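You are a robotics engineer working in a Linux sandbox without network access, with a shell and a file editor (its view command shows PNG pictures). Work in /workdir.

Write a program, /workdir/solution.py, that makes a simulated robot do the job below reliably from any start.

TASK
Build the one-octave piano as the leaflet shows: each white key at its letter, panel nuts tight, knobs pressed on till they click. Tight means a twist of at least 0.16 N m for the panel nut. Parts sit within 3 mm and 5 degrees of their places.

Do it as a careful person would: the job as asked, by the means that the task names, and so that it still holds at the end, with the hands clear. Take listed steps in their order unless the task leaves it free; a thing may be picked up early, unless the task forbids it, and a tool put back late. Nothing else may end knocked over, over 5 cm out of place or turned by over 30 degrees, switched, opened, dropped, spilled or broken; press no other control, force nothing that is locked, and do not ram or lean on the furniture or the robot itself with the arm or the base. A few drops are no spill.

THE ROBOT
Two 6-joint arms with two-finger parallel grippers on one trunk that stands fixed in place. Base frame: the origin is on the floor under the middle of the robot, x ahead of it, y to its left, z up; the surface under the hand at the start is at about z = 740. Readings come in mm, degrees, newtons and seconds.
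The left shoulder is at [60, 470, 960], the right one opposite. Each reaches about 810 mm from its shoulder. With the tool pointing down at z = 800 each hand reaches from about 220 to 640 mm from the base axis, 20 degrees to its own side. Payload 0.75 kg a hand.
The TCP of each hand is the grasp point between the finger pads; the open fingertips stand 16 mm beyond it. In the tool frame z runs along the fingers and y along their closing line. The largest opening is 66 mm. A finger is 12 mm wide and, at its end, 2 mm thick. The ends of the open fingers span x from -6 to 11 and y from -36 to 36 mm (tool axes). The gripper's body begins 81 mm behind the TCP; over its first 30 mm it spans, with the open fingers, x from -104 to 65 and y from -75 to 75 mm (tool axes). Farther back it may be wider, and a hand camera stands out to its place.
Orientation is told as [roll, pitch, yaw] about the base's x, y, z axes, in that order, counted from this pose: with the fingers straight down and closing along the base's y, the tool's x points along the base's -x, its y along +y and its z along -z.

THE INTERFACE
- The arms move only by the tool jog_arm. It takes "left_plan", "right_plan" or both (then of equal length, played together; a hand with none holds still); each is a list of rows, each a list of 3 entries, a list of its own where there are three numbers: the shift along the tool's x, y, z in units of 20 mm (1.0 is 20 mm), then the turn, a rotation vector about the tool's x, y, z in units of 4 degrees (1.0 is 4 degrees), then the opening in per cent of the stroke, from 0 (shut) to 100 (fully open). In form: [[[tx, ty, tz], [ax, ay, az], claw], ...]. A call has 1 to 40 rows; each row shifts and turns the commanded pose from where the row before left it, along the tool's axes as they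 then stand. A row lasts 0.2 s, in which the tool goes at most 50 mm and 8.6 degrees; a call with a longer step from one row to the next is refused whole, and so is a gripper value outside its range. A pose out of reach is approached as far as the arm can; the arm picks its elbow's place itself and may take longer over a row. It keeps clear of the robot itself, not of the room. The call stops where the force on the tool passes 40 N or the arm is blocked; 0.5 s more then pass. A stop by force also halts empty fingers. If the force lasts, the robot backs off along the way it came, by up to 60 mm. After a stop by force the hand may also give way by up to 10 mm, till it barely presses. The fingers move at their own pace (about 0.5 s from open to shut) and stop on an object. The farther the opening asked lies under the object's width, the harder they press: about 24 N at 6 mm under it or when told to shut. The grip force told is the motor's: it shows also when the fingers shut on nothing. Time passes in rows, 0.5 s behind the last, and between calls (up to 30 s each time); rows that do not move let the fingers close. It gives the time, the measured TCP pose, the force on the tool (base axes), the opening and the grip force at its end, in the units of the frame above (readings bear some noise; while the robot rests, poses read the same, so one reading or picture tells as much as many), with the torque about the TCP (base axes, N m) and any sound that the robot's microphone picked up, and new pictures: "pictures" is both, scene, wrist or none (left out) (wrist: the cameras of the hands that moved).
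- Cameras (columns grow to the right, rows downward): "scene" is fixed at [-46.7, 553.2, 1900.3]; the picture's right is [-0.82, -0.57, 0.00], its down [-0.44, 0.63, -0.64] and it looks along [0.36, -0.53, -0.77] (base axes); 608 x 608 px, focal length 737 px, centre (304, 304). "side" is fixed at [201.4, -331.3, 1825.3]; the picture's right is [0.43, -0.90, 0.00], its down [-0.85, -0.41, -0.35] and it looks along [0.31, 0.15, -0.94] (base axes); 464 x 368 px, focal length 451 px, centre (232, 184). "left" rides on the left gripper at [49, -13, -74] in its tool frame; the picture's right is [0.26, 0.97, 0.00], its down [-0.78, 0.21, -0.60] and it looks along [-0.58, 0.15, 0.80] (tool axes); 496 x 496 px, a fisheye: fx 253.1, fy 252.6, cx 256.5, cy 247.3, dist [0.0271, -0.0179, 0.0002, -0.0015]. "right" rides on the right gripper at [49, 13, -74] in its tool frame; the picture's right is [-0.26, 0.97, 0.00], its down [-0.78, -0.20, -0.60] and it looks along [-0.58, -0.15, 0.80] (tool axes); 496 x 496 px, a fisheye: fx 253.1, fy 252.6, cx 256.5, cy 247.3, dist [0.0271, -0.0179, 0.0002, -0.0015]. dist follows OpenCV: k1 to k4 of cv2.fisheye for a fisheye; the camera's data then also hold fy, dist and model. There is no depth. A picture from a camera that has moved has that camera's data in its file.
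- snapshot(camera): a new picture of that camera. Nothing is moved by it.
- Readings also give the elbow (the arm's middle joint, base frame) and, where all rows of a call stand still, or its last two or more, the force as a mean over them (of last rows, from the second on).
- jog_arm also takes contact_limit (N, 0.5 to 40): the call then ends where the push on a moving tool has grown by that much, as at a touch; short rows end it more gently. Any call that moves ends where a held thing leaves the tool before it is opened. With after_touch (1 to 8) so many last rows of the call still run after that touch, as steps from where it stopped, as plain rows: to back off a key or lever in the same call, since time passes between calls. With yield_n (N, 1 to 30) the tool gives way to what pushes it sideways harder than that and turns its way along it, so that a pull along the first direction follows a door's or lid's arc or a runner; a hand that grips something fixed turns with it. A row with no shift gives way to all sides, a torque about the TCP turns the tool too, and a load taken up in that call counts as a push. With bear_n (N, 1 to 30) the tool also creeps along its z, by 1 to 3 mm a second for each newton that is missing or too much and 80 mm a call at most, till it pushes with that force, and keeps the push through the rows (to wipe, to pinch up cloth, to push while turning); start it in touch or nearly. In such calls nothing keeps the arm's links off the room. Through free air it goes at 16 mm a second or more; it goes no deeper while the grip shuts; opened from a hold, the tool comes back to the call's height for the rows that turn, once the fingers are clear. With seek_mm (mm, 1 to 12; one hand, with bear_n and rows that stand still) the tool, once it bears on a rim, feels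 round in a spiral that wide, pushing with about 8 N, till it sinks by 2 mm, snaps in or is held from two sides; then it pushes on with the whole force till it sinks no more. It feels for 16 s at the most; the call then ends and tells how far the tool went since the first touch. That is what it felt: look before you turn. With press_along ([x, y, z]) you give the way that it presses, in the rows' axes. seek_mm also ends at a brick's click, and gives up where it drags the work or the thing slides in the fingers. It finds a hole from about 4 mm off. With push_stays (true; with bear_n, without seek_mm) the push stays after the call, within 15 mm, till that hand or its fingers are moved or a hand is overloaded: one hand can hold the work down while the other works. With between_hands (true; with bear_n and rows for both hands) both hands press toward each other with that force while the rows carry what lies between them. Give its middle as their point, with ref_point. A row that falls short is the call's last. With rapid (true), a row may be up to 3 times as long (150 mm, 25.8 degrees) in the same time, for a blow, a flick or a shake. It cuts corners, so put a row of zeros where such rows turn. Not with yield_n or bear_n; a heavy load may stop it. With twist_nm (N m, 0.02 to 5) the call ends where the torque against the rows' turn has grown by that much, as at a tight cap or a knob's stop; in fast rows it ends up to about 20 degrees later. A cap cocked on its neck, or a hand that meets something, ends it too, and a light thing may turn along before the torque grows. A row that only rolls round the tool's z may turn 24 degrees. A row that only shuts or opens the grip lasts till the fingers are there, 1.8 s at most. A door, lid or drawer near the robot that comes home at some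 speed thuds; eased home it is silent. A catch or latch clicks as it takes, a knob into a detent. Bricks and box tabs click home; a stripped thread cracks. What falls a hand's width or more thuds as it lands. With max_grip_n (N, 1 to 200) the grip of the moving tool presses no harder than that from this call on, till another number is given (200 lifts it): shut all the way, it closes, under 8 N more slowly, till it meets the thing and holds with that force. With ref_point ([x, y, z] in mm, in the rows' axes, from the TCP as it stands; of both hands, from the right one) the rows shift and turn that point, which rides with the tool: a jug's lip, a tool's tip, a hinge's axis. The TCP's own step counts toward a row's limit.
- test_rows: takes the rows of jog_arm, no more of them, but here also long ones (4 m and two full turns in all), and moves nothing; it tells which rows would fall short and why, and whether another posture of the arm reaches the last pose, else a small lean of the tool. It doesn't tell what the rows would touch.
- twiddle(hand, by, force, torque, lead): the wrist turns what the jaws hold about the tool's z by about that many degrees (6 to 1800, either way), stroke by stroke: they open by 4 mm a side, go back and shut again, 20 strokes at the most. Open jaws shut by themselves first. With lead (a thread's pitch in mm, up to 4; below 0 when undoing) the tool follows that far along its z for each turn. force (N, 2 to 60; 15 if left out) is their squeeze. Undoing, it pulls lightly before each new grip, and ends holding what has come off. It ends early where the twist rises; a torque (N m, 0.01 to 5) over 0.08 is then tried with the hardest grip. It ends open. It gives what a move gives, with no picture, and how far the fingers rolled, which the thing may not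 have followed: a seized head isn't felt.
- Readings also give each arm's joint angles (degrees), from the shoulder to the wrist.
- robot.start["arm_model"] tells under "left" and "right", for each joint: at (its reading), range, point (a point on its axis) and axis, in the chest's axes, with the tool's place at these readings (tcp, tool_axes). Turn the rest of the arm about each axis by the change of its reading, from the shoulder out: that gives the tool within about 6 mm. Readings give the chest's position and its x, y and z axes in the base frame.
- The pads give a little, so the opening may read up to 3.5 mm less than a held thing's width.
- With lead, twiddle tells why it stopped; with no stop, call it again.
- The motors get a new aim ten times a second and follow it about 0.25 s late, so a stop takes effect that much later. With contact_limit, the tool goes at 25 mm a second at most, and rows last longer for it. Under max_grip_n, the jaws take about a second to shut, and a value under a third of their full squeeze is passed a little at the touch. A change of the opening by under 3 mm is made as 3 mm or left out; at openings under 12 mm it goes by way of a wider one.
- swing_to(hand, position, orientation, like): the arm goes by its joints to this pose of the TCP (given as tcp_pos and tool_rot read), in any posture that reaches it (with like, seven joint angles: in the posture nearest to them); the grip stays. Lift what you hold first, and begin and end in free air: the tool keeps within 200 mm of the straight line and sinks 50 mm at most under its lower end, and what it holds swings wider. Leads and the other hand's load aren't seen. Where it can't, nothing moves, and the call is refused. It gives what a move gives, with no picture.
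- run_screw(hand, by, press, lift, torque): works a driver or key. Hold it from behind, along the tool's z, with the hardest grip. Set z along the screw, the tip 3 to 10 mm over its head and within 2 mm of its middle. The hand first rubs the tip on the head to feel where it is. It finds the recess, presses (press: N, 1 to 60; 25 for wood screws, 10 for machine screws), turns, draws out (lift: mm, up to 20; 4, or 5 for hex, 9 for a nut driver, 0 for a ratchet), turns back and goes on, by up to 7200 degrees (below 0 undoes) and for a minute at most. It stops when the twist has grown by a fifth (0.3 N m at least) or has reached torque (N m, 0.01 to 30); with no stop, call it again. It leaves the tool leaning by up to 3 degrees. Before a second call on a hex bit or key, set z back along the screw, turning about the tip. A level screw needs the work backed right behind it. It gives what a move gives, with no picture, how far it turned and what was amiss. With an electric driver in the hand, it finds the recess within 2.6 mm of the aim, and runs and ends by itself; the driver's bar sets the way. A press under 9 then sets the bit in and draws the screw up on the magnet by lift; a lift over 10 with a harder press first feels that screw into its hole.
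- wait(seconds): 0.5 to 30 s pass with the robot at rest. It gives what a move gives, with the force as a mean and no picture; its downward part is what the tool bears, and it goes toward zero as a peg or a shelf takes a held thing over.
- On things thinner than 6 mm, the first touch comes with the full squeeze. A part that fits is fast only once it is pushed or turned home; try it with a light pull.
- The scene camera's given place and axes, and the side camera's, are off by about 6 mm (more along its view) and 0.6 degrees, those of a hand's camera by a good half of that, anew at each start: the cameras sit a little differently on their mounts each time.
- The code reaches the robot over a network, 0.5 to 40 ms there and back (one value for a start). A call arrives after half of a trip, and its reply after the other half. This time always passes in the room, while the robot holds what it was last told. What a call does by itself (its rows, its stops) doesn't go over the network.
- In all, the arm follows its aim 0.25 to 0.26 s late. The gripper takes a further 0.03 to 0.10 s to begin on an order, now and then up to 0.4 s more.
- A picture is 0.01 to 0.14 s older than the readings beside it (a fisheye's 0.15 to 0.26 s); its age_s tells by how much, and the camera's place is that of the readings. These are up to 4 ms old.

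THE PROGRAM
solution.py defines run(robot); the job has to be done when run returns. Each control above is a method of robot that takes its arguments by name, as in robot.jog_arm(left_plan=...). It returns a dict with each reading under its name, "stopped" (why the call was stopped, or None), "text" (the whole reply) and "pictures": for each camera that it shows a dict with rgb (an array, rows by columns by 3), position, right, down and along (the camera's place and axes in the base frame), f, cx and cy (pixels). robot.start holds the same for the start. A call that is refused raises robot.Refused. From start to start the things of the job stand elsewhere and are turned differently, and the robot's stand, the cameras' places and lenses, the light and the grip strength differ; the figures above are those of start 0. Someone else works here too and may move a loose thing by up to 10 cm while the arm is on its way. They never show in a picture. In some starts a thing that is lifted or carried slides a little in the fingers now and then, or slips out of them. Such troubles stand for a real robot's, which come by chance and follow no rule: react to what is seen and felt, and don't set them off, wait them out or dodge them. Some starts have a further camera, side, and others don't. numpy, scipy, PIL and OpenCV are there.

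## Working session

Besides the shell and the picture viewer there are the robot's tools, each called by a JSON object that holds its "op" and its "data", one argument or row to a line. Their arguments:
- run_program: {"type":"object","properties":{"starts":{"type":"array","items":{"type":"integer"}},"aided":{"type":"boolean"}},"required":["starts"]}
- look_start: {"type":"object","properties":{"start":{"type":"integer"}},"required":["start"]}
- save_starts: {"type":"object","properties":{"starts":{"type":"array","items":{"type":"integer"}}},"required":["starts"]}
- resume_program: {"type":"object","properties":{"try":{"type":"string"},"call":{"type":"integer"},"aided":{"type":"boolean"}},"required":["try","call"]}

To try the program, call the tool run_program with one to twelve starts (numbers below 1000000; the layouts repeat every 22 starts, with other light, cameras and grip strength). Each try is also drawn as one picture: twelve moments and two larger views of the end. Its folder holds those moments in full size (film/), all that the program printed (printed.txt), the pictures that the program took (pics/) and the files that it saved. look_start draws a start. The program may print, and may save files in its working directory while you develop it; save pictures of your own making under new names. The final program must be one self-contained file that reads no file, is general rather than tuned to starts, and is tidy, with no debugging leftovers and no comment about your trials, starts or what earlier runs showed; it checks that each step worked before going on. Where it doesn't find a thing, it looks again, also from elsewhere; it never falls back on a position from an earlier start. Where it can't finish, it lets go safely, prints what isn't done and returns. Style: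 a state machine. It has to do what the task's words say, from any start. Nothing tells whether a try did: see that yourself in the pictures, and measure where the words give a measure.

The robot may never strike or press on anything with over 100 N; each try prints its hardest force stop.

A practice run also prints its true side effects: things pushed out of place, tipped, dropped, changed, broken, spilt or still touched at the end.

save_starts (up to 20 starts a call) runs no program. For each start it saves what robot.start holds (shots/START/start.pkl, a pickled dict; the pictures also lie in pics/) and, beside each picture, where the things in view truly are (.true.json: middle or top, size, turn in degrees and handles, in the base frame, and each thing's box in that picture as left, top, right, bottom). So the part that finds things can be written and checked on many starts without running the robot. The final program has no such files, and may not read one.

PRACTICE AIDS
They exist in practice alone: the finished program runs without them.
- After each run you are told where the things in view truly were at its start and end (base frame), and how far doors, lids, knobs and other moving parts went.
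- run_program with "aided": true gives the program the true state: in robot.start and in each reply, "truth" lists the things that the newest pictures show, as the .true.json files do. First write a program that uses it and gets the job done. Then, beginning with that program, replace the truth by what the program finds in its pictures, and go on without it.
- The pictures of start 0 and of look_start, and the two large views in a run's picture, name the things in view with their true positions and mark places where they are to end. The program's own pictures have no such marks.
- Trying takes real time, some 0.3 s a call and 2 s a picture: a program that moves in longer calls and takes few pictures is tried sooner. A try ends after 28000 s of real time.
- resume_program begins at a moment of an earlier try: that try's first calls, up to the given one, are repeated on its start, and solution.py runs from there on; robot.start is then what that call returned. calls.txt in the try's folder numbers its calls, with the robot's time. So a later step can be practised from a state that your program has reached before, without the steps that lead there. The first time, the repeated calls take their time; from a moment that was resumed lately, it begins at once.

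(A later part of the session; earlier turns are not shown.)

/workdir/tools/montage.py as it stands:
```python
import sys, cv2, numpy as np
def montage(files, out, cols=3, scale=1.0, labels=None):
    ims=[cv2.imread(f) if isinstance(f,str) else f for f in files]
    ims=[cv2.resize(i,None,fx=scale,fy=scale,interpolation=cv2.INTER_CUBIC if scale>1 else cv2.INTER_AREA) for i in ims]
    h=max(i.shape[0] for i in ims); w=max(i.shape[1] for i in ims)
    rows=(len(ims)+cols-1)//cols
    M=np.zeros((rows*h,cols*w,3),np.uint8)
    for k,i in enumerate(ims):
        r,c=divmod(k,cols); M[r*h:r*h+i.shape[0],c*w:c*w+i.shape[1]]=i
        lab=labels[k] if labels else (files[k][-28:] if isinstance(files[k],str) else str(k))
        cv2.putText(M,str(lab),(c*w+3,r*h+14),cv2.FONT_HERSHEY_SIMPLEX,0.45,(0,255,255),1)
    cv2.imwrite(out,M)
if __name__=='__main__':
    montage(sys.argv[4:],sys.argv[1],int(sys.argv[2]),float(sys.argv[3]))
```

{"op": "run_program", "data": {
  "starts": [2,4,9],
  "aided": true
}}

```text
start 2: the program ran to its end; ended at 133 s after 121 calls; force stops 0; side effects: none; picture: runs/005_start2/film.png
truly, at the start (base frame, mm): piano case middle [572.0, -159.0, 773.0], turned -87.0 degrees; contact board middle [395.0, -126.0, 745.0], turned -93.0 degrees; white piano key middle [565.0, -371.0, 752.0], turned -87.0 degrees; white piano key middle [369.0, 26.0, 752.0], turned -95.0 degrees; white piano key middle [533.0, 146.0, 752.0], turned -79.0 degrees; white piano key middle [551.0, -320.0, 752.0], turned -97.0 degrees; white piano key middle [392.0, -362.0, 752.0], turned -88.0 degrees; white piano key middle [743.0, 247.0, 752.0], turned -30.0 degrees; white piano key middle [351.0, -293.0, 752.0], turned -102.0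 degrees; wide piano key middle [514.0, 16.0, 752.0], turned -115.0 degrees; black piano key middle [674.0, 77.0, 752.0], turned -65.0 degrees; black piano key middle [381.0, 73.0, 752.0], turned -84.0 degrees; black piano key middle [589.0, -412.0, 752.0], turned -84.0 degrees; black piano key middle [409.0, 185.0, 752.0], turned -162.0 degrees; black piano key middle [674.0, -550.0, 752.0], turned -43.0 degrees; top panel middle [303.0, -132.0, 758.0], turned -92.0 degrees
truly, at the end (base frame, mm): piano case middle [523.0, -171.0, 773.0], turned -93.0 degrees; contact board middle [395.0, -126.0, 745.0], turned -93.0 degrees; white piano key middle [565.0, -371.0, 752.0], turned -87.0 degrees; white piano key middle [369.0, 26.0, 752.0], turned -95.0 degrees; white piano key middle [533.0, 146.0, 752.0], turned -79.0 degrees; white piano key middle [551.0, -320.0, 752.0], turned -97.0 degrees; white piano key middle [392.0, -362.0, 752.0], turned -88.0 degrees; white piano key middle [743.0, 247.0, 752.0], turned -30.0 degrees; white piano key middle [351.0, -293.0, 752.0], turned -102.0 degrees; wide piano key middle [514.0, 16.0, 752.0], turned -115.0 degrees; black piano key middle [674.0, 77.0, 752.0], turned -65.0 degrees; black piano key middle [381.0, 73.0, 752.0], turned -84.0 degrees; black piano key middle [589.0, -412.0, 752.0], turned -84.0 degrees; black piano key middle [409.0, 185.0, 752.0], turned -162.0 degrees; black piano key middle [674.0, -550.0, 752.0], turned -43.0 degrees; top panel middle [303.0, -132.0, 758.0], turned -92.0 degrees
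-268.7  775. ] err [11.5 -3.5  3.4] [ 0.5 -0.9 -3.2] F [13.1, 3.7, 1.7] gap 22.0 q [23.1, 42.7, 0.0, 80.0, 0.1, 56.4, 23.2] None
[{'name': 'piano case', 'centre': [556.0, -166.0, 773.0], 'size': [236.0, 164.0, 66.0], 'yaw': -90.0, 'tilt': 0, 'foot_top_z': [740.0, 806.0]}]
pull right cmd [ 500.7 -268.7  775. ] err [11.6 -4.7  3.3] [ 0.4 -0.8 -3.4] F [13.5, 4.0, 2.5] gap 22.2 q [23.5, 41.1, 0.0, 83.2, 0.1, 54.9, 23.8] None
[{'name': 'piano case', 'centre': [549.0, -168.0, 773.0], 'size': [236.0, 164.0, 66.0], 'yaw': -92.0, 'tilt': 0, 'foot_top_z': [740.0, 806.0]}]
pull right cmd [ 490.2 -268.7  775. ] err [13.1 -5.7  3.2] [ 0.4 -1.  -3.7] F [13.4, 3.8, 1.7] gap 22.4 q [23.8, 39.6, 0.0, 86.0, 0.0, 53.3, 24.4] None
[{'name': 'piano case', 'centre': [542.0, -170.0, 773.0], 'size': [236.0, 164.0, 66.0], 'yaw': -93.0, 'tilt': 0, 'foot_top_z': [740.0, 806.0]}]
pull right cmd [ 479.7 -268.7  775. ] err [13.4 -6.3  3.2] [ 0.4 -0.9 -3.8] F [13.0, 3.0, 1.7] gap 22.9 q [24.3, 38.2, 0.0, 88.9, 0.0, 51.9, 25.0] None
[{'name': 'piano case', 'centre': [534.0, -171.0, 773.0], 'size': [236.0, 164.0, 66.0], 'yaw': -94.0, 'tilt': 0, 'foot_top_z': [740.0, 806.0]}]
lift right cmd [ 479.7 -268.7  787. ] err [ 3.9 -5.9 -8.9] [-0.3  0.7 -3.9] F [7.8, 2.8, -6.8] gap 23.1 q [24.7, 37.9, 0.0, 89.6, 0.1, 53.4, 25.5] None
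[{'name': 'piano case', 'centre': [527.0, -172.0, 773.0], 'size': [236.0, 164.0, 66.0], 'yaw': -95.0, 'tilt': 0, 'foot_top_z': [740.0, 806.0]}]
lift right cmd [ 479.7 -268.7  799. ] err [  1.3  -4.6 -12.4] [-0.5  1.1 -3.6] F [8.2, 2.8, -8.7] gap 23.1 q [25.0, 36.8, 0.0, 89.6, 0.1, 54.9, 25.5] None
[{'name': 'piano case', 'centre': [525.0, -171.0, 778.0], 'size': [236.0, 164.0, 66.0], 'yaw': -95.0, 'tilt': 2, 'foot_top_z': [739.0, 816.0]}]
lift right cmd [ 479.7 -268.7  811. ] err [ -1.2  -4.8 -14. ] [-0.6  1.5 -3.5] F [7.3, 3.1, -9.9] gap 23.1 q [25.1, 35.6, 0.0, 89.6, 0.1, 56.5, 25.5] None
[{'name': 'piano case', 'centre': [522.0, -171.0, 783.0], 'size': [236.0, 164.0, 66.0], 'yaw': -95.0, 'tilt': 5, 'foot_top_z': [738.0, 828.0]}]
 right cmd [ 479.7 -268.7  775. ] err [ 4.9 -6.6  3.3] [-0.3  0.3 -2.8] F [-0.4, -2.6, 3.0] gap 22.7 q [24.7, 37.7, 0.0, 89.9, -0.2, 52.8, 24.6] None
 right cmd [ 479.7 -268.7  775. ] err [1.9 1.7 2.6] [ 0.2 -0.1 -0.4] F [1.7, 0.8, 0.5] gap 45.8 q [25.7, 37.7, 0.0, 90.1, 0.2, 52.1, 22.9] None
 right cmd [ 479.7 -268.7  900. ] err [ -1.3   0.5 -10.7] [-0.5  1.4 -0.3] F [0.2, 0.4, -1.9] gap 45.8 q [25.7, 27.3, 0.0, 84.3, 0.2, 69.9, 22.9] None

start 4: the program ran to its end; ended at 139 s after 125 calls; force stops 0; side effects: none; picture: runs/005_start4/film.png
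truly, at the start (base frame, mm): piano case middle [574.0, -155.0, 773.0], turned -95.0 degrees; contact board middle [422.0, -157.0, 745.0], turned -93.0 degrees; white piano key middle [548.0, -359.0, 752.0], turned -86.0 degrees; white piano key middle [391.0, 23.0, 752.0], turned -95.0 degrees; white piano key middle [538.0, 139.0, 752.0], turned -91.0 degrees; white piano key middle [546.0, -316.0, 752.0], turned -91.0 degrees; white piano key middle [398.0, -377.0, 752.0], turned -70.0 degrees; white piano key middle [565.0, 222.0, 752.0], turned 47.0 degrees; white piano key middle [352.0, -290.0, 752.0], turned -93.0 degrees; wide piano key middle [630.0, 38.0, 752.0], turned -79.0 degrees; black piano key middle [548.0, 96.0, 752.0], turned -99.0 degrees; black piano key middle [365.0, 86.0, 752.0], turned 84.0 degrees; black piano key middle [574.0, -448.0, 752.0], turned 43.0 degrees; black piano key middle [395.0, 167.0, 752.0], turned -118.0 degrees; black piano key middle [530.0, -545.0, 752.0], turned 172.0 degrees; top panel middle [316.0, -128.0, 758.0], turned -94.0 degrees
truly, at the end (base frame, mm): piano case middle [517.0, -168.0, 773.0], turned -96.0 degrees; contact board middle [417.0, -156.0, 745.0], turned -96.0 degrees; white piano key middle [548.0, -359.0, 752.0], turned -86.0 degrees; white piano key middle [391.0, 23.0, 752.0], turned -95.0 degrees; white piano key middle [538.0, 139.0, 752.0], turned -91.0 degrees; white piano key middle [546.0, -316.0, 752.0], turned -91.0 degrees; white piano key middle [398.0, -377.0, 752.0], turned -70.0 degrees; white piano key middle [565.0, 222.0, 752.0], turned 47.0 degrees; white piano key middle [352.0, -290.0, 752.0], turned -93.0 degrees; wide piano key middle [630.0, 38.0, 752.0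], turned -79.0 degrees; black piano key middle [548.0, 96.0, 752.0], turned -99.0 degrees; black piano key middle [365.0, 86.0, 752.0], turned 84.0 degrees; black piano key middle [574.0, -448.0, 752.0], turned 43.0 degrees; black piano key middle [395.0, 167.0, 752.0], turned -118.0 degrees; black piano key middle [530.0, -545.0, 752.0], turned 172.0 degrees; top panel middle [316.0, -128.0, 758.0], turned -94.0 degrees
259.5  775. ] err [13.5 -5.   4.7] [ 1.  -1.3 -3.4] F [14.4, 4.8, 3.5] gap 21.7 q [24.4, 41.1, 0.0, 82.9, 0.3, 54.5, 32.5] None
[{'name': 'piano case', 'centre': [555.0, -163.0, 773.0], 'size': [236.0, 164.0, 66.0], 'yaw': -96.0, 'tilt': 0, 'foot_top_z': [740.0, 806.0]}]
pull right cmd [ 487.7 -259.5  775. ] err [14.4 -6.5  4.6] [ 0.9 -1.3 -3.6] F [14.0, 4.2, 2.9] gap 21.7 q [24.7, 39.6, 0.0, 85.9, 0.2, 53.0, 33.1] None
[{'name': 'piano case', 'centre': [547.0, -165.0, 773.0], 'size': [236.0, 164.0, 66.0], 'yaw': -96.0, 'tilt': 0, 'foot_top_z': [740.0, 806.0]}]
pull right cmd [ 477.2 -259.5  775. ] err [14.4 -7.5  4.5] [ 0.8 -1.2 -3.8] F [14.2, 3.8, 2.6] gap 21.9 q [25.1, 38.2, 0.0, 88.7, 0.2, 51.8, 33.8] None
[{'name': 'piano case', 'centre': [539.0, -167.0, 773.0], 'size': [236.0, 164.0, 66.0], 'yaw': -97.0, 'tilt': 0, 'foot_top_z': [740.0, 806.0]}]
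pull right cmd [ 466.7 -259.5  775. ] err [14.3 -8.5  4.3] [ 0.8 -1.1 -3.9] F [12.6, 4.4, 2.6] gap 22.0 q [25.6, 36.7, 0.0, 91.7, 0.2, 50.3, 34.3] None
[{'name': 'piano case', 'centre': [530.0, -169.0, 773.0], 'size': [236.0, 164.0, 66.0], 'yaw': -98.0, 'tilt': 0, 'foot_top_z': [740.0, 806.0]}]
lift right cmd [ 466.7 -259.5  787. ] err [ 6.2 -8.2 -7.9] [ 0.1  0.5 -4. ] F [9.3, 3.1, -6.1] gap 22.0 q [26.0, 36.5, 0.0, 92.0, 0.3, 51.9, 34.8] None
[{'name': 'piano case', 'centre': [523.0, -170.0, 773.0], 'size': [236.0, 164.0, 66.0], 'yaw': -99.0, 'tilt': 0, 'foot_top_z': [740.0, 806.0]}]
lift right cmd [ 466.7 -259.5  799. ] err [  1.4  -7.7 -13.2] [-0.4  1.2 -3.8] F [6.7, 3.5, -8.5] gap 22.2 q [26.3, 35.6, 0.0, 92.2, 0.4, 53.4, 34.8] None
[{'name': 'piano case', 'centre': [519.0, -169.0, 777.0], 'size': [236.0, 164.0, 66.0], 'yaw': -99.0, 'tilt': 2, 'foot_top_z': [739.0, 814.0]}]
lift right cmd [ 466.7 -259.5  811. ] err [ -1.1  -8.1 -15.6] [-0.6  1.7 -3.6] F [5.6, 1.9, -9.1] gap 22.2 q [26.4, 34.4, 0.0, 92.2, 0.4, 55.2, 34.7] None
[{'name': 'piano case', 'centre': [516.0, -170.0, 782.0], 'size': [236.0, 164.0, 66.0], 'yaw': -99.0, 'tilt': 4, 'foot_top_z': [739.0, 825.0]}]
 right cmd [ 466.7 -259.5  775. ] err [ 5.5 -9.2  4.6] [ 0.   0.  -3.2] F [0.5, -3.9, 4.6] gap 21.7 q [26.0, 36.1, 0.0, 92.7, 0.1, 51.2, 34.2] None
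 right cmd [ 466.7 -259.5  775. ] err [ 2.1 -0.6  4.3] [ 0.2 -0.2 -0.3] F [0.7, 0.4, 1.7] gap 45.8 q [27.1, 36.1, 0.0, 92.7, 0.1, 50.9, 32.3] None
 right cmd [ 466.7 -259.5  900. ] err [ -2.3  -2.8 -11.8] [-0.6  1.4 -0.3] F [0.8, 0.4, -2.8] gap 45.8 q [27.1, 25.6, 0.0, 87.3, 0.1, 68.6, 32.3] None

start 9: the program ran to its end; ended at 128 s after 117 calls; force stops 0; side effects: none; picture: runs/005_start9/film.png
truly, at the start (base frame, mm): piano case middle [530.0, -150.0, 773.0], turned -85.0 degrees; contact board middle [395.0, -124.0, 745.0], turned -90.0 degrees; white piano key middle [562.0, -377.0, 752.0], turned -84.0 degrees; white piano key middle [375.0, 19.0, 752.0], turned -90.0 degrees; white piano key middle [556.0, 140.0, 752.0], turned -83.0 degrees; white piano key middle [565.0, -316.0, 752.0], turned -83.0 degrees; white piano key middle [403.0, -363.0, 752.0], turned -86.0 degrees; white piano key middle [654.0, 279.0, 752.0], turned 136.0 degrees; white piano key middle [353.0, -308.0, 752.0], turned -93.0 degrees; wide piano key middle [614.0, 11.0, 752.0], turned -86.0 degrees; black piano key middle [633.0, 67.0, 752.0], turned -77.0 degrees; black piano key middle [440.0, 54.0, 752.0], turned -88.0 degrees; black piano key middle [686.0, -374.0, 752.0], turned -59.0 degrees; black piano key middle [369.0, 169.0, 752.0], turned -169.0 degrees; black piano key middle [664.0, -488.0, 752.0], turned -33.0 degrees; top panel middle [302.0, -153.0, 758.0], turned -83.0 degrees
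truly, at the end (base frame, mm): piano case middle [476.0, -160.0, 777.0], turned -87.0 degrees; contact board middle [377.0, -124.0, 745.0], turned -90.0 degrees; white piano key middle [562.0, -377.0, 752.0], turned -84.0 degrees; white piano key middle [375.0, 19.0, 752.0], turned -90.0 degrees; white piano key middle [556.0, 140.0, 752.0], turned -83.0 degrees; white piano key middle [565.0, -316.0, 752.0], turned -83.0 degrees; white piano key middle [403.0, -363.0, 752.0], turned -86.0 degrees; white piano key middle [654.0, 279.0, 752.0], turned 136.0 degrees; white piano key middle [353.0, -308.0, 752.0], turned -93.0 degrees; wide piano key middle [614.0, 11.0, 752.0], turned -86.0 degrees; black piano key middle [633.0, 67.0, 752.0], turned -77.0 degrees; black piano key middle [440.0, 54.0, 752.0], turned -88.0 degrees; black piano key middle [686.0, -374.0, 752.0], turned -59.0 degrees; black piano key middle [369.0, 169.0, 752.0], turned -169.0 degrees; black piano key middle [664.0, -488.0, 752.0], turned -33.0 degrees; top panel middle [302.0, -153.0, 758.0], turned -83.0 degrees
.6  775. ] err [13.6 -4.9  5.3] [ 0.8 -1.3 -3.6] F [13.4, 4.0, 2.3] gap 21.8 q [25.6, 37.4, 0.0, 90.0, 0.1, 51.2, 24.0] None
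[{'name': 'piano case', 'centre': [513.0, -157.0, 773.0], 'size': [236.0, 164.0, 66.0], 'yaw': -87.0, 'tilt': 0, 'foot_top_z': [740.0, 806.0]}]
pull right cmd [ 462.5 -260.6  775. ] err [14.3 -6.5  5.3] [ 0.7 -1.3 -3.9] F [13.1, 3.7, 2.9] gap 21.8 q [25.9, 36.0, 0.0, 92.7, 0.0, 49.9, 24.8] None
[{'name': 'piano case', 'centre': [505.0, -159.0, 773.0], 'size': [236.0, 164.0, 66.0], 'yaw': -87.0, 'tilt': 0, 'foot_top_z': [740.0, 806.0]}]
pull right cmd [ 452.  -260.6  775. ] err [14.4 -7.8  5.2] [ 0.7 -1.3 -4.2] F [13.0, 3.0, 2.1] gap 22.1 q [26.4, 34.6, 0.0, 95.5, 0.0, 48.5, 25.5] None
[{'name': 'piano case', 'centre': [497.0, -161.0, 773.0], 'size': [236.0, 164.0, 66.0], 'yaw': -88.0, 'tilt': 0, 'foot_top_z': [740.0, 806.0]}]
pull right cmd [ 441.5 -260.6  775. ] err [15.2 -8.4  4.9] [ 0.6 -1.2 -4.4] F [12.8, 2.2, 2.8] gap 22.4 q [26.9, 33.4, 0.0, 97.9, -0.1, 47.4, 26.3] None
[{'name': 'piano case', 'centre': [489.0, -163.0, 773.0], 'size': [236.0, 164.0, 66.0], 'yaw': -89.0, 'tilt': 0, 'foot_top_z': [740.0, 806.0]}]
lift right cmd [ 441.5 -260.6  787. ] err [ 5.2 -7.9 -7. ] [-0.2  0.4 -4.4] F [8.9, 2.9, -7.5] gap 22.5 q [27.5, 33.1, 0.0, 98.6, 0.0, 48.9, 26.8] None
[{'name': 'piano case', 'centre': [481.0, -163.0, 773.0], 'size': [236.0, 164.0, 66.0], 'yaw': -90.0, 'tilt': 0, 'foot_top_z': [740.0, 806.0]}]
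lift right cmd [ 441.5 -260.6  799. ] err [  1.6  -7.7 -11.2] [-0.6  1.  -4.2] F [6.4, 3.3, -9.9] gap 22.5 q [27.7, 32.0, 0.0, 98.7, 0.0, 50.5, 26.8] None
[{'name': 'piano case', 'centre': [477.0, -163.0, 777.0], 'size': [236.0, 164.0, 66.0], 'yaw': -90.0, 'tilt': 2, 'foot_top_z': [739.0, 815.0]}]
lift right cmd [ 441.5 -260.6  811. ] err [ -0.7  -7.9 -12.9] [-0.8  1.3 -4. ] F [3.1, 2.0, -8.9] gap 22.5 q [27.9, 30.6, 0.0, 98.7, 0.1, 52.2, 26.8] None
[{'name': 'piano case', 'centre': [474.0, -163.0, 783.0], 'size': [236.0, 164.0, 66.0], 'yaw': -90.0, 'tilt': 5, 'foot_top_z': [738.0, 828.0]}]
 right cmd [ 441.5 -260.6  775. ] err [ 5.6 -7.4 10. ] [ 0.  -0.3 -3.1] F [-4.2, -5.2, 11.7] gap 22.1 q [27.6, 32.1, 0.0, 99.0, -0.2, 48.6, 25.8] None
 right cmd [ 441.5 -260.6  775. ] err [ 5.8 -7.6 10.2] [ 0.1 -0.2 -4.4] F [-1.9, -0.2, 0.0] gap 46.5 q [27.6, 32.1, 0.0, 99.0, 0.0, 48.7, 26.9] None
 right cmd [ 441.5 -260.6  900. ] err [-1.5 -2.5 -7.7] [-0.5  0.9 -4.2] F [0.6, 0.5, -2.6] gap 46.5 q [28.6, 21.3, 0.0, 93.6, 0.0, 66.2, 27.7] None
```

```bash
cd /workdir; ls -la --time-style=full-iso runs/005*/{solution.py,log.pkl}; df -h /workdir; tail -24 runs/005_start2/printed.txt | cut -c1-260
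```

```text
-rw-r--r-- 1 agent agent 45287348 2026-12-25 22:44:08.255320501 +0000 runs/005_start2/log.pkl
-rw-r--r-- 1 agent agent     7141 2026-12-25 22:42:15.448719747 +0000 runs/005_start2/solution.py
-rw-r--r-- 1 agent agent 46778850 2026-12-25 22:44:11.895320634 +0000 runs/005_start4/log.pkl
-rw-r--r-- 1 agent agent     7141 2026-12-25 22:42:14.171446483 +0000 runs/005_start4/solution.py
-rw-r--r-- 1 agent agent 43795987 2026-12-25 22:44:07.743320482 +0000 runs/005_start9/log.pkl
-rw-r--r-- 1 agent agent     7141 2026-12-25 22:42:16.574437610 +0000 runs/005_start9/solution.py
Filesystem      Size  Used Avail Use% Mounted on
/dev/vda        252G  1.8G   80G   3% /
 right cmd [ 542.7 -268.7  775. ] err [3.4 0.9 6.1] [ 0.2 -0.1 -0.2] F [0.3, 0.0, 0.9] gap 46.2 q [22.6, 47.2, 0.0, 70.5, 0.1, 62.2, 19.6] None
 right cmd [ 542.7 -268.7  775. ] err [3.  1.5 3.6] [ 0.2 -0.1 -1.5] F [2.5, 0.6, 8.8] gap 21.6 q [22.6, 47.3, 0.0, 70.7, 0.2, 61.8, 20.9] None
 right cmd [ 542.7 -268.7  775. ] err [3.  1.5 3.6] [ 0.2 -0.1 -1.5] F [2.1, 1.1, 7.9] gap 21.6 q [22.6, 47.3, 0.0, 70.8, 0.2, 61.8, 20.9] None
pull right cmd [ 532.2 -268.7  775. ] err [9.5 0.3 4. ] [ 0.7 -1.1 -2.3] F [13.8, 5.9, 2.4] gap 21.6 q [22.6, 45.8, 0.0, 73.7, 0.3, 59.2, 21.8] None
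[{'name': 'piano case', 'centre': [570.0, -160.0, 773.0], 'size': [236.0, 164.0, 66.0], 'yaw': -88.0, 'tilt': 0, 'foot_top_z': [740.0, 806.0]}]
pull right cmd [ 521.7 -268.7  775. ] err [11.  -1.8  3.7] [ 0.6 -1.  -3. ] F [13.4, 5.6, 1.6] gap 21.8 q [22.8, 44.3, 0.0, 76.8, 0.2, 57.8, 22.6] None
[{'name': 'piano case', 'centre': [563.0, -163.0, 773.0], 'size': [236.0, 164.0, 66.0], 'yaw': -89.0, 'tilt': 0, 'foot_top_z': [740.0, 806.0]}]
pull right cmd [ 511.2 -268.7  775. ] err [11.5 -3.5  3.4] [ 0.5 -0.9 -3.2] F [13.1, 3.7, 1.7] gap 22.0 q [23.1, 42.7, 0.0, 80.0, 0.1, 56.4, 23.2] None
[{'name': 'piano case', 'centre': [556.0, -166.0, 773.0], 'size': [236.0, 164.0, 66.0], 'yaw': -90.0, 'tilt': 0, 'foot_top_z': [740.0, 806.0]}]
pull right cmd [ 500.7 -268.7  775. ] err [11.6 -4.7  3.3] [ 0.4 -0.8 -3.4] F [13.5, 4.0, 2.5] gap 22.2 q [23.5, 41.1, 0.0, 83.2, 0.1, 54.9, 23.8] None
[{'name': 'piano case', 'centre': [549.0, -168.0, 773.0], 'size': [236.0, 164.0, 66.0], 'yaw': -92.0, 'tilt': 0, 'foot_top_z': [740.0, 806.0]}]
pull right cmd [ 490.2 -268.7  775. ] err [13.1 -5.7  3.2] [ 0.4 -1.  -3.7] F [13.4, 3.8, 1.7] gap 22.4 q [23.8, 39.6, 0.0, 86.0, 0.0, 53.3, 24.4] None
[{'name': 'piano case', 'centre': [542.0, -170.0, 773.0], 'size': [236.0, 164.0, 66.0], 'yaw': -93.0, 'tilt': 0, 'foot_top_z': [740.0, 806.0]}]
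pull right cmd [ 479.7 -268.7  775. ] err [13.4 -6.3  3.2] [ 0.4 -0.9 -3.8] F [13.0, 3.0, 1.7] gap 22.9 q [24.3, 38.2, 0.0, 88.9, 0.0, 51.9, 25.0] None
[{'name': 'piano case', 'centre': [534.0, -171.0, 773.0], 'size': [236.0, 164.0, 66.0], 'yaw': -94.0, 'tilt': 0, 'foot_top_z': [740.0, 806.0]}]
lift right cmd [ 479.7 -268.7  787. ] err [ 3.9 -5.9 -8.9] [-0.3  0.7 -3.9] F [7.8, 2.8, -6.8] gap 23.1 q [24.7, 37.9, 0.0, 89.6, 0.1, 53.4, 25.5] None
[{'name': 'piano case', 'centre': [527.0, -172.0, 773.0], 'size': [236.0, 164.0, 66.0], 'yaw': -95.0, 'tilt': 0, 'foot_top_z': [740.0, 806.0]}]
lift right cmd [ 479.7 -268.7  799. ] err [  1.3  -4.6 -12.4] [-0.5  1.1 -3.6] F [8.2, 2.8, -8.7] gap 23.1 q [25.0, 36.8, 0.0, 89.6, 0.1, 54.9, 25.5] None
[{'name': 'piano case', 'centre': [525.0, -171.0, 778.0], 'size': [236.0, 164.0, 66.0], 'yaw': -95.0, 'tilt': 2, 'foot_top_z': [739.0, 816.0]}]
lift right cmd [ 479.7 -268.7  811. ] err [ -1.2  -4.8 -14. ] [-0.6  1.5 -3.5] F [7.3, 3.1, -9.9] gap 23.1 q [25.1, 35.6, 0.0, 89.6, 0.1, 56.5, 25.5] None
[{'name': 'piano case', 'centre': [522.0, -171.0, 783.0], 'size': [236.0, 164.0, 66.0], 'yaw': -95.0, 'tilt': 5, 'foot_top_z': [738.0, 828.0]}]
 right cmd [ 479.7 -268.7  775. ] err [ 4.9 -6.6  3.3] [-0.3  0.3 -2.8] F [-0.4, -2.6, 3.0] gap 22.7 q [24.7, 37.7, 0.0, 89.9, -0.2, 52.8, 24.6] None
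 right cmd [ 479.7 -268.7  775. ] err [1.9 1.7 2.6] [ 0.2 -0.1 -0.4] F [1.7, 0.8, 0.5] gap 45.8 q [25.7, 37.7, 0.0, 90.1, 0.2, 52.1, 22.9] None
 right cmd [ 479.7 -268.7  900. ] err [ -1.3   0.5 -10.7] [-0.5  1.4 -0.3] F [0.2, 0.4, -1.9] gap 45.8 q [25.7, 27.3, 0.0, 84.3, 0.2, 69.9, 22.9] None
```

```bash
cd /workdir; ls runs/005_start2/pics/*right.png | tr '\n' ' '; python3 tools/montage.py tmp/m1.png 7 0.55 $(ls runs/005_start2/pics/*right.png | head -49)
```

```text
runs/005_start2/pics/000_right.png runs/005_start2/pics/004_right.png runs/005_start2/pics/006_right.png runs/005_start2/pics/008_right.png runs/005_start2/pics/010_right.png runs/005_start2/pics/012_right.png runs/005_start2/pics/015_right.png runs/005_start2/pics/017_right.png runs/005_start2/pics/019_right.png runs/005_start2/pics/022_right.png runs/005_start2/pics/024_right.png runs/005_start2/pics/026_right.png runs/005_start2/pics/029_right.png runs/005_start2/pics/031_right.png runs/005_start2/pics/033_right.png runs/005_start2/pics/036_right.png runs/005_start2/pics/038_right.png runs/005_start2/pics/041_right.png runs/005_start2/pics/043_right.png runs/005_start2/pics/045_right.png runs/005_start2/pics/048_right.png runs/005_start2/pics/050_right.png runs/005_start2/pics/053_right.png runs/005_start2/pics/055_right.png runs/005_start2/pics/057_right.png runs/005_start2/pics/060_right.png runs/005_start2/pics/062_right.png runs/005_start2/pics/065_right.png runs/005_start2/pics/067_right.png runs/005_start2/pics/069_right.png runs/005_start2/pics/072_right.png runs/005_start2/pics/074_right.png runs/005_start2/pics/077_right.png runs/005_start2/pics/079_right.png runs/005_start2/pics/082_right.png runs/005_start2/pics/084_right.png runs/005_start2/pics/087_right.png runs/005_start2/pics/089_right.png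 runs/005_start2/pics/092_right.png runs/005_start2/pics/094_right.png runs/005_start2/pics/097_right.png runs/005_start2/pics/099_right.png runs/005_start2/pics/101_right.png runs/005_start2/pics/104_right.png runs/005_start2/pics/106_right.png runs/005_start2/pics/108_right.png runs/005_start2/pics/110_right.png runs/005_start2/pics/112_right.png runs/005_start2/pics/114_right.png runs/005_start2/pics/118_right.png runs/005_start2/pics/120_right.png runs/005_start2/pics/123_right.png runs/005_start2/pics/131_right.png 
```

View /workdir/tmp/m1.png

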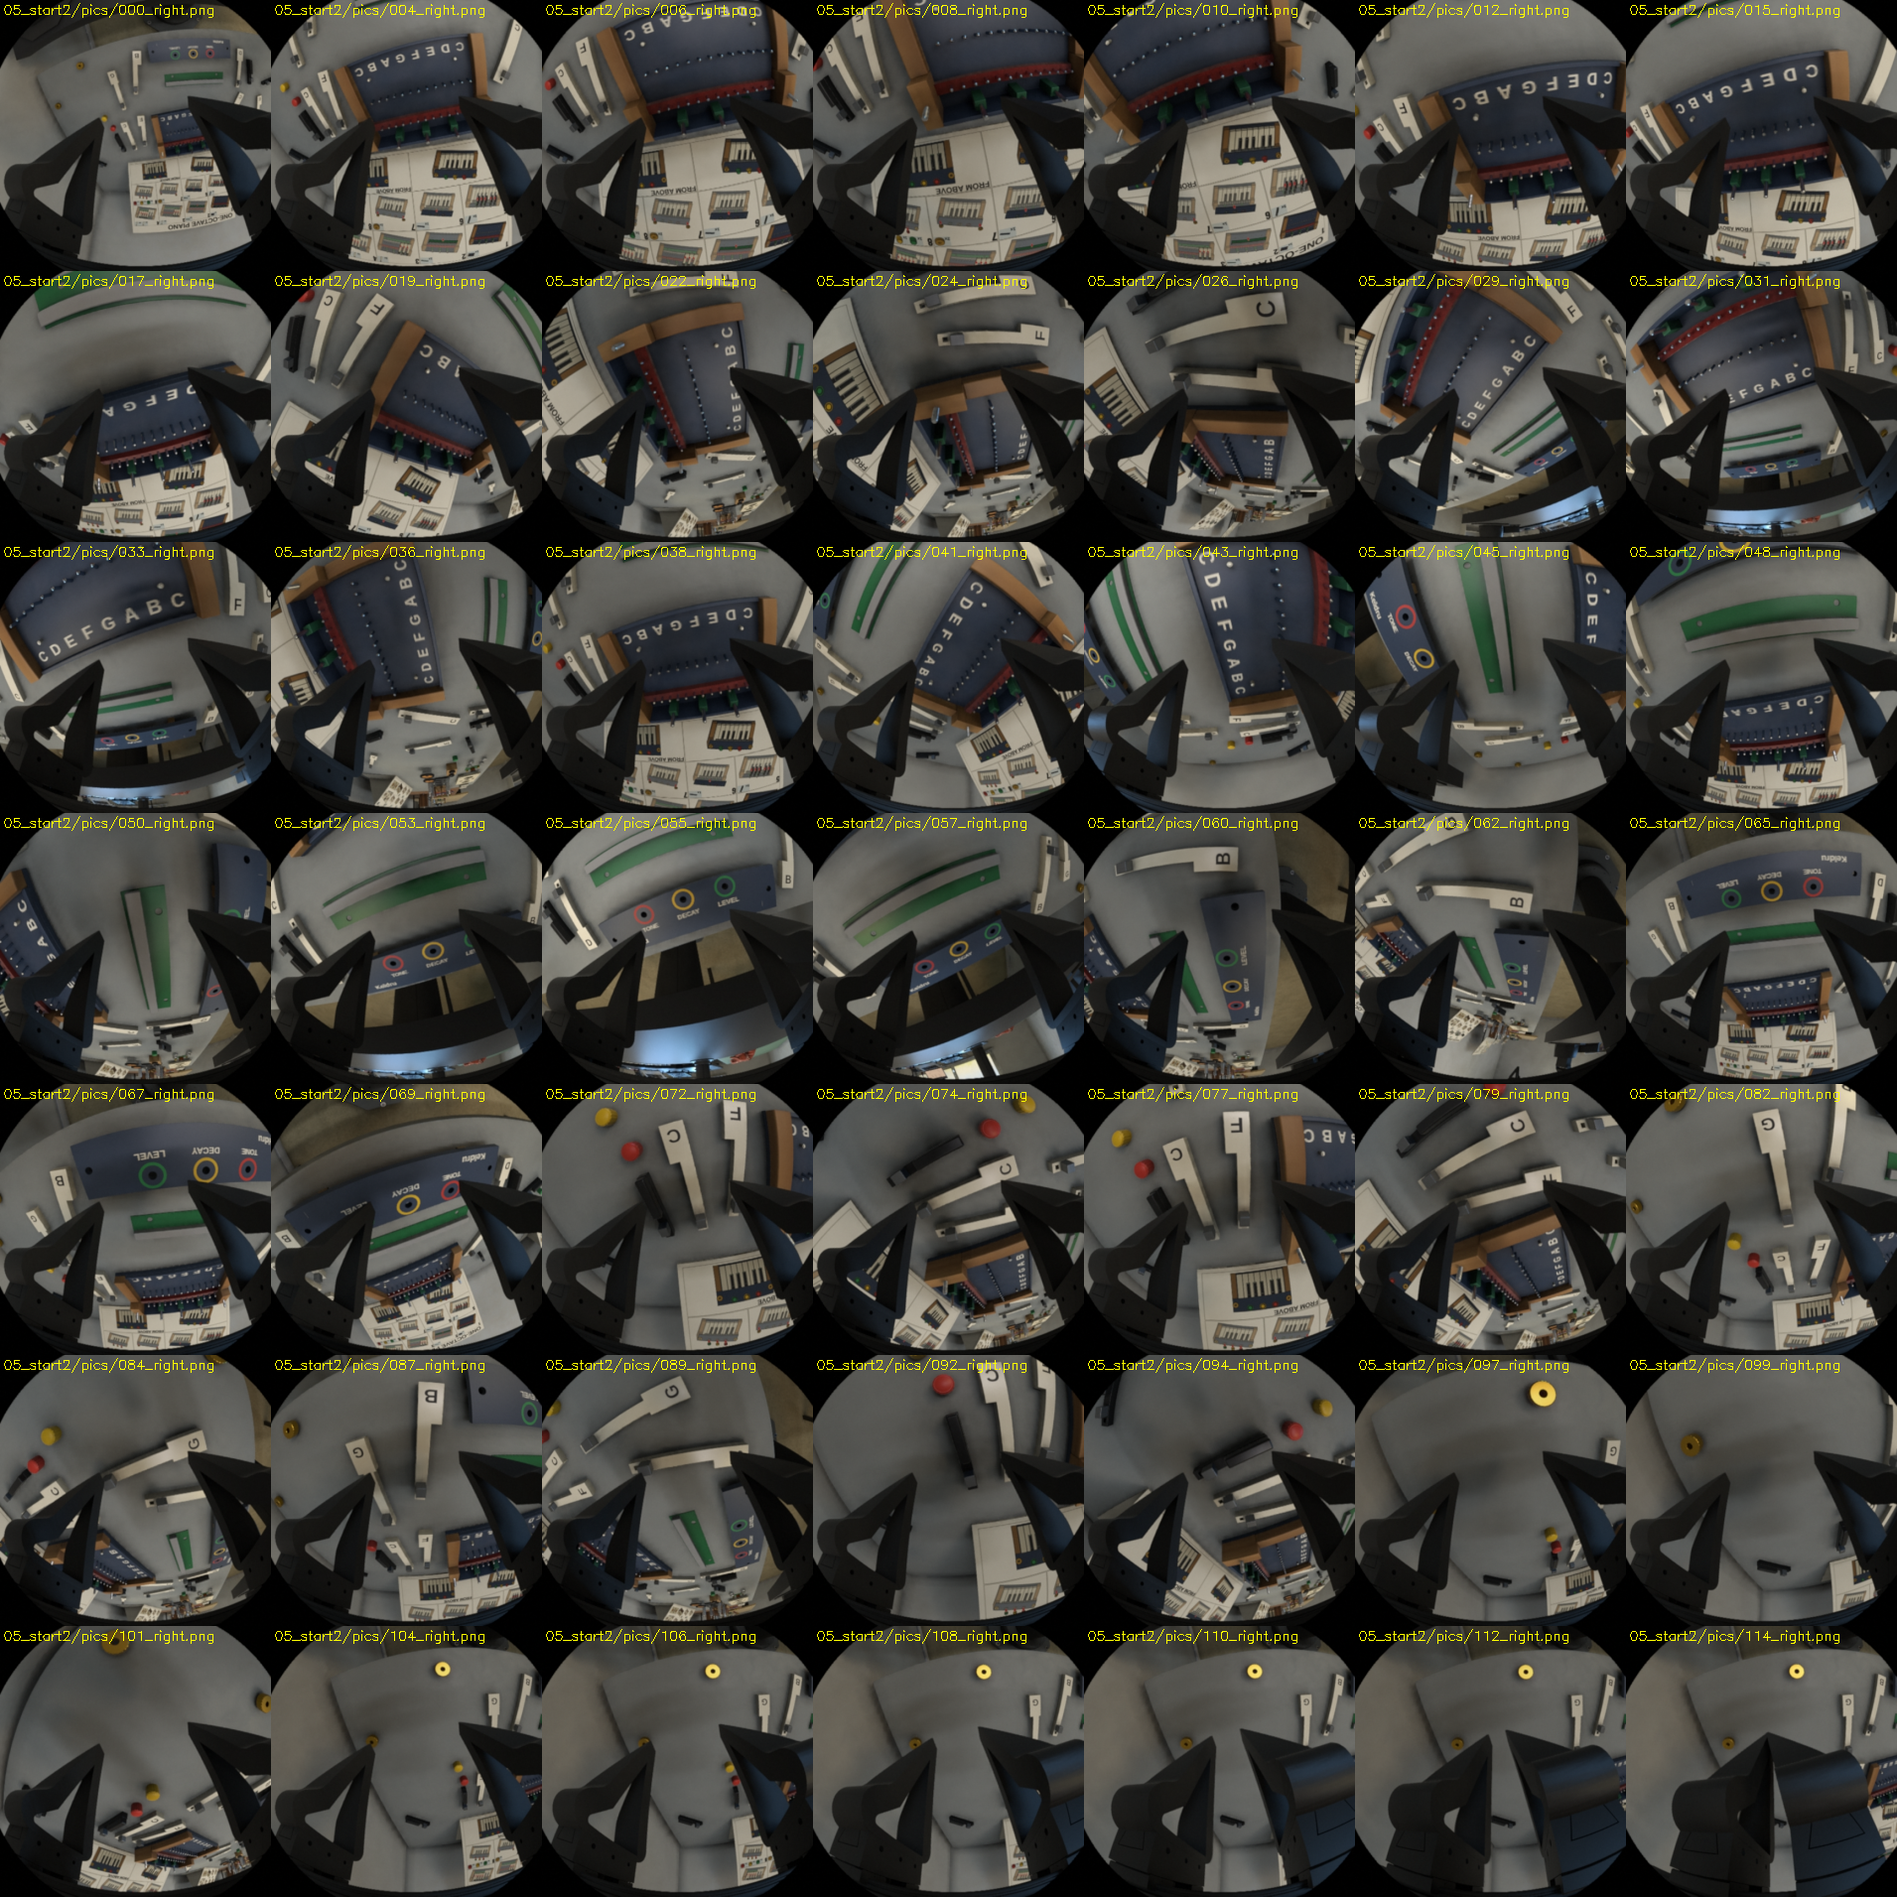

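```bash
cd /workdir; python3 tools/montage.py tmp/m1.png 2 1.9 runs/005_start4/pics/{022,024}_right.png runs/005_start9/pics/{026,029}_right.png; ls runs/005_start4/pics/*right.png | xargs -n1 basename | cut -c1-3 | tr '\n' ' '; echo;  ls runs/005_start9/pics/*right.png | xargs -n1 basename | cut -c1-3| tr '\n' ' '
```

```text
000 004 006 008 010 012 015 017 019 022 024 026 029 031 033 036 038 041 043 045 048 050 053 055 057 060 062 065 067 069 072 074 077 079 082 084 087 089 092 094 097 099 102 104 106 109 111 113 115 117 119 123 125 128 136 
000 004 006 008 010 013 015 017 019 022 024 026 029 031 033 036 038 041 043 045 048 050 053 055 057 060 062 065 067 069 072 074 077 079 082 084 087 089 092 094 096 099 101 103 105 107 109 113 115 118 126 
```

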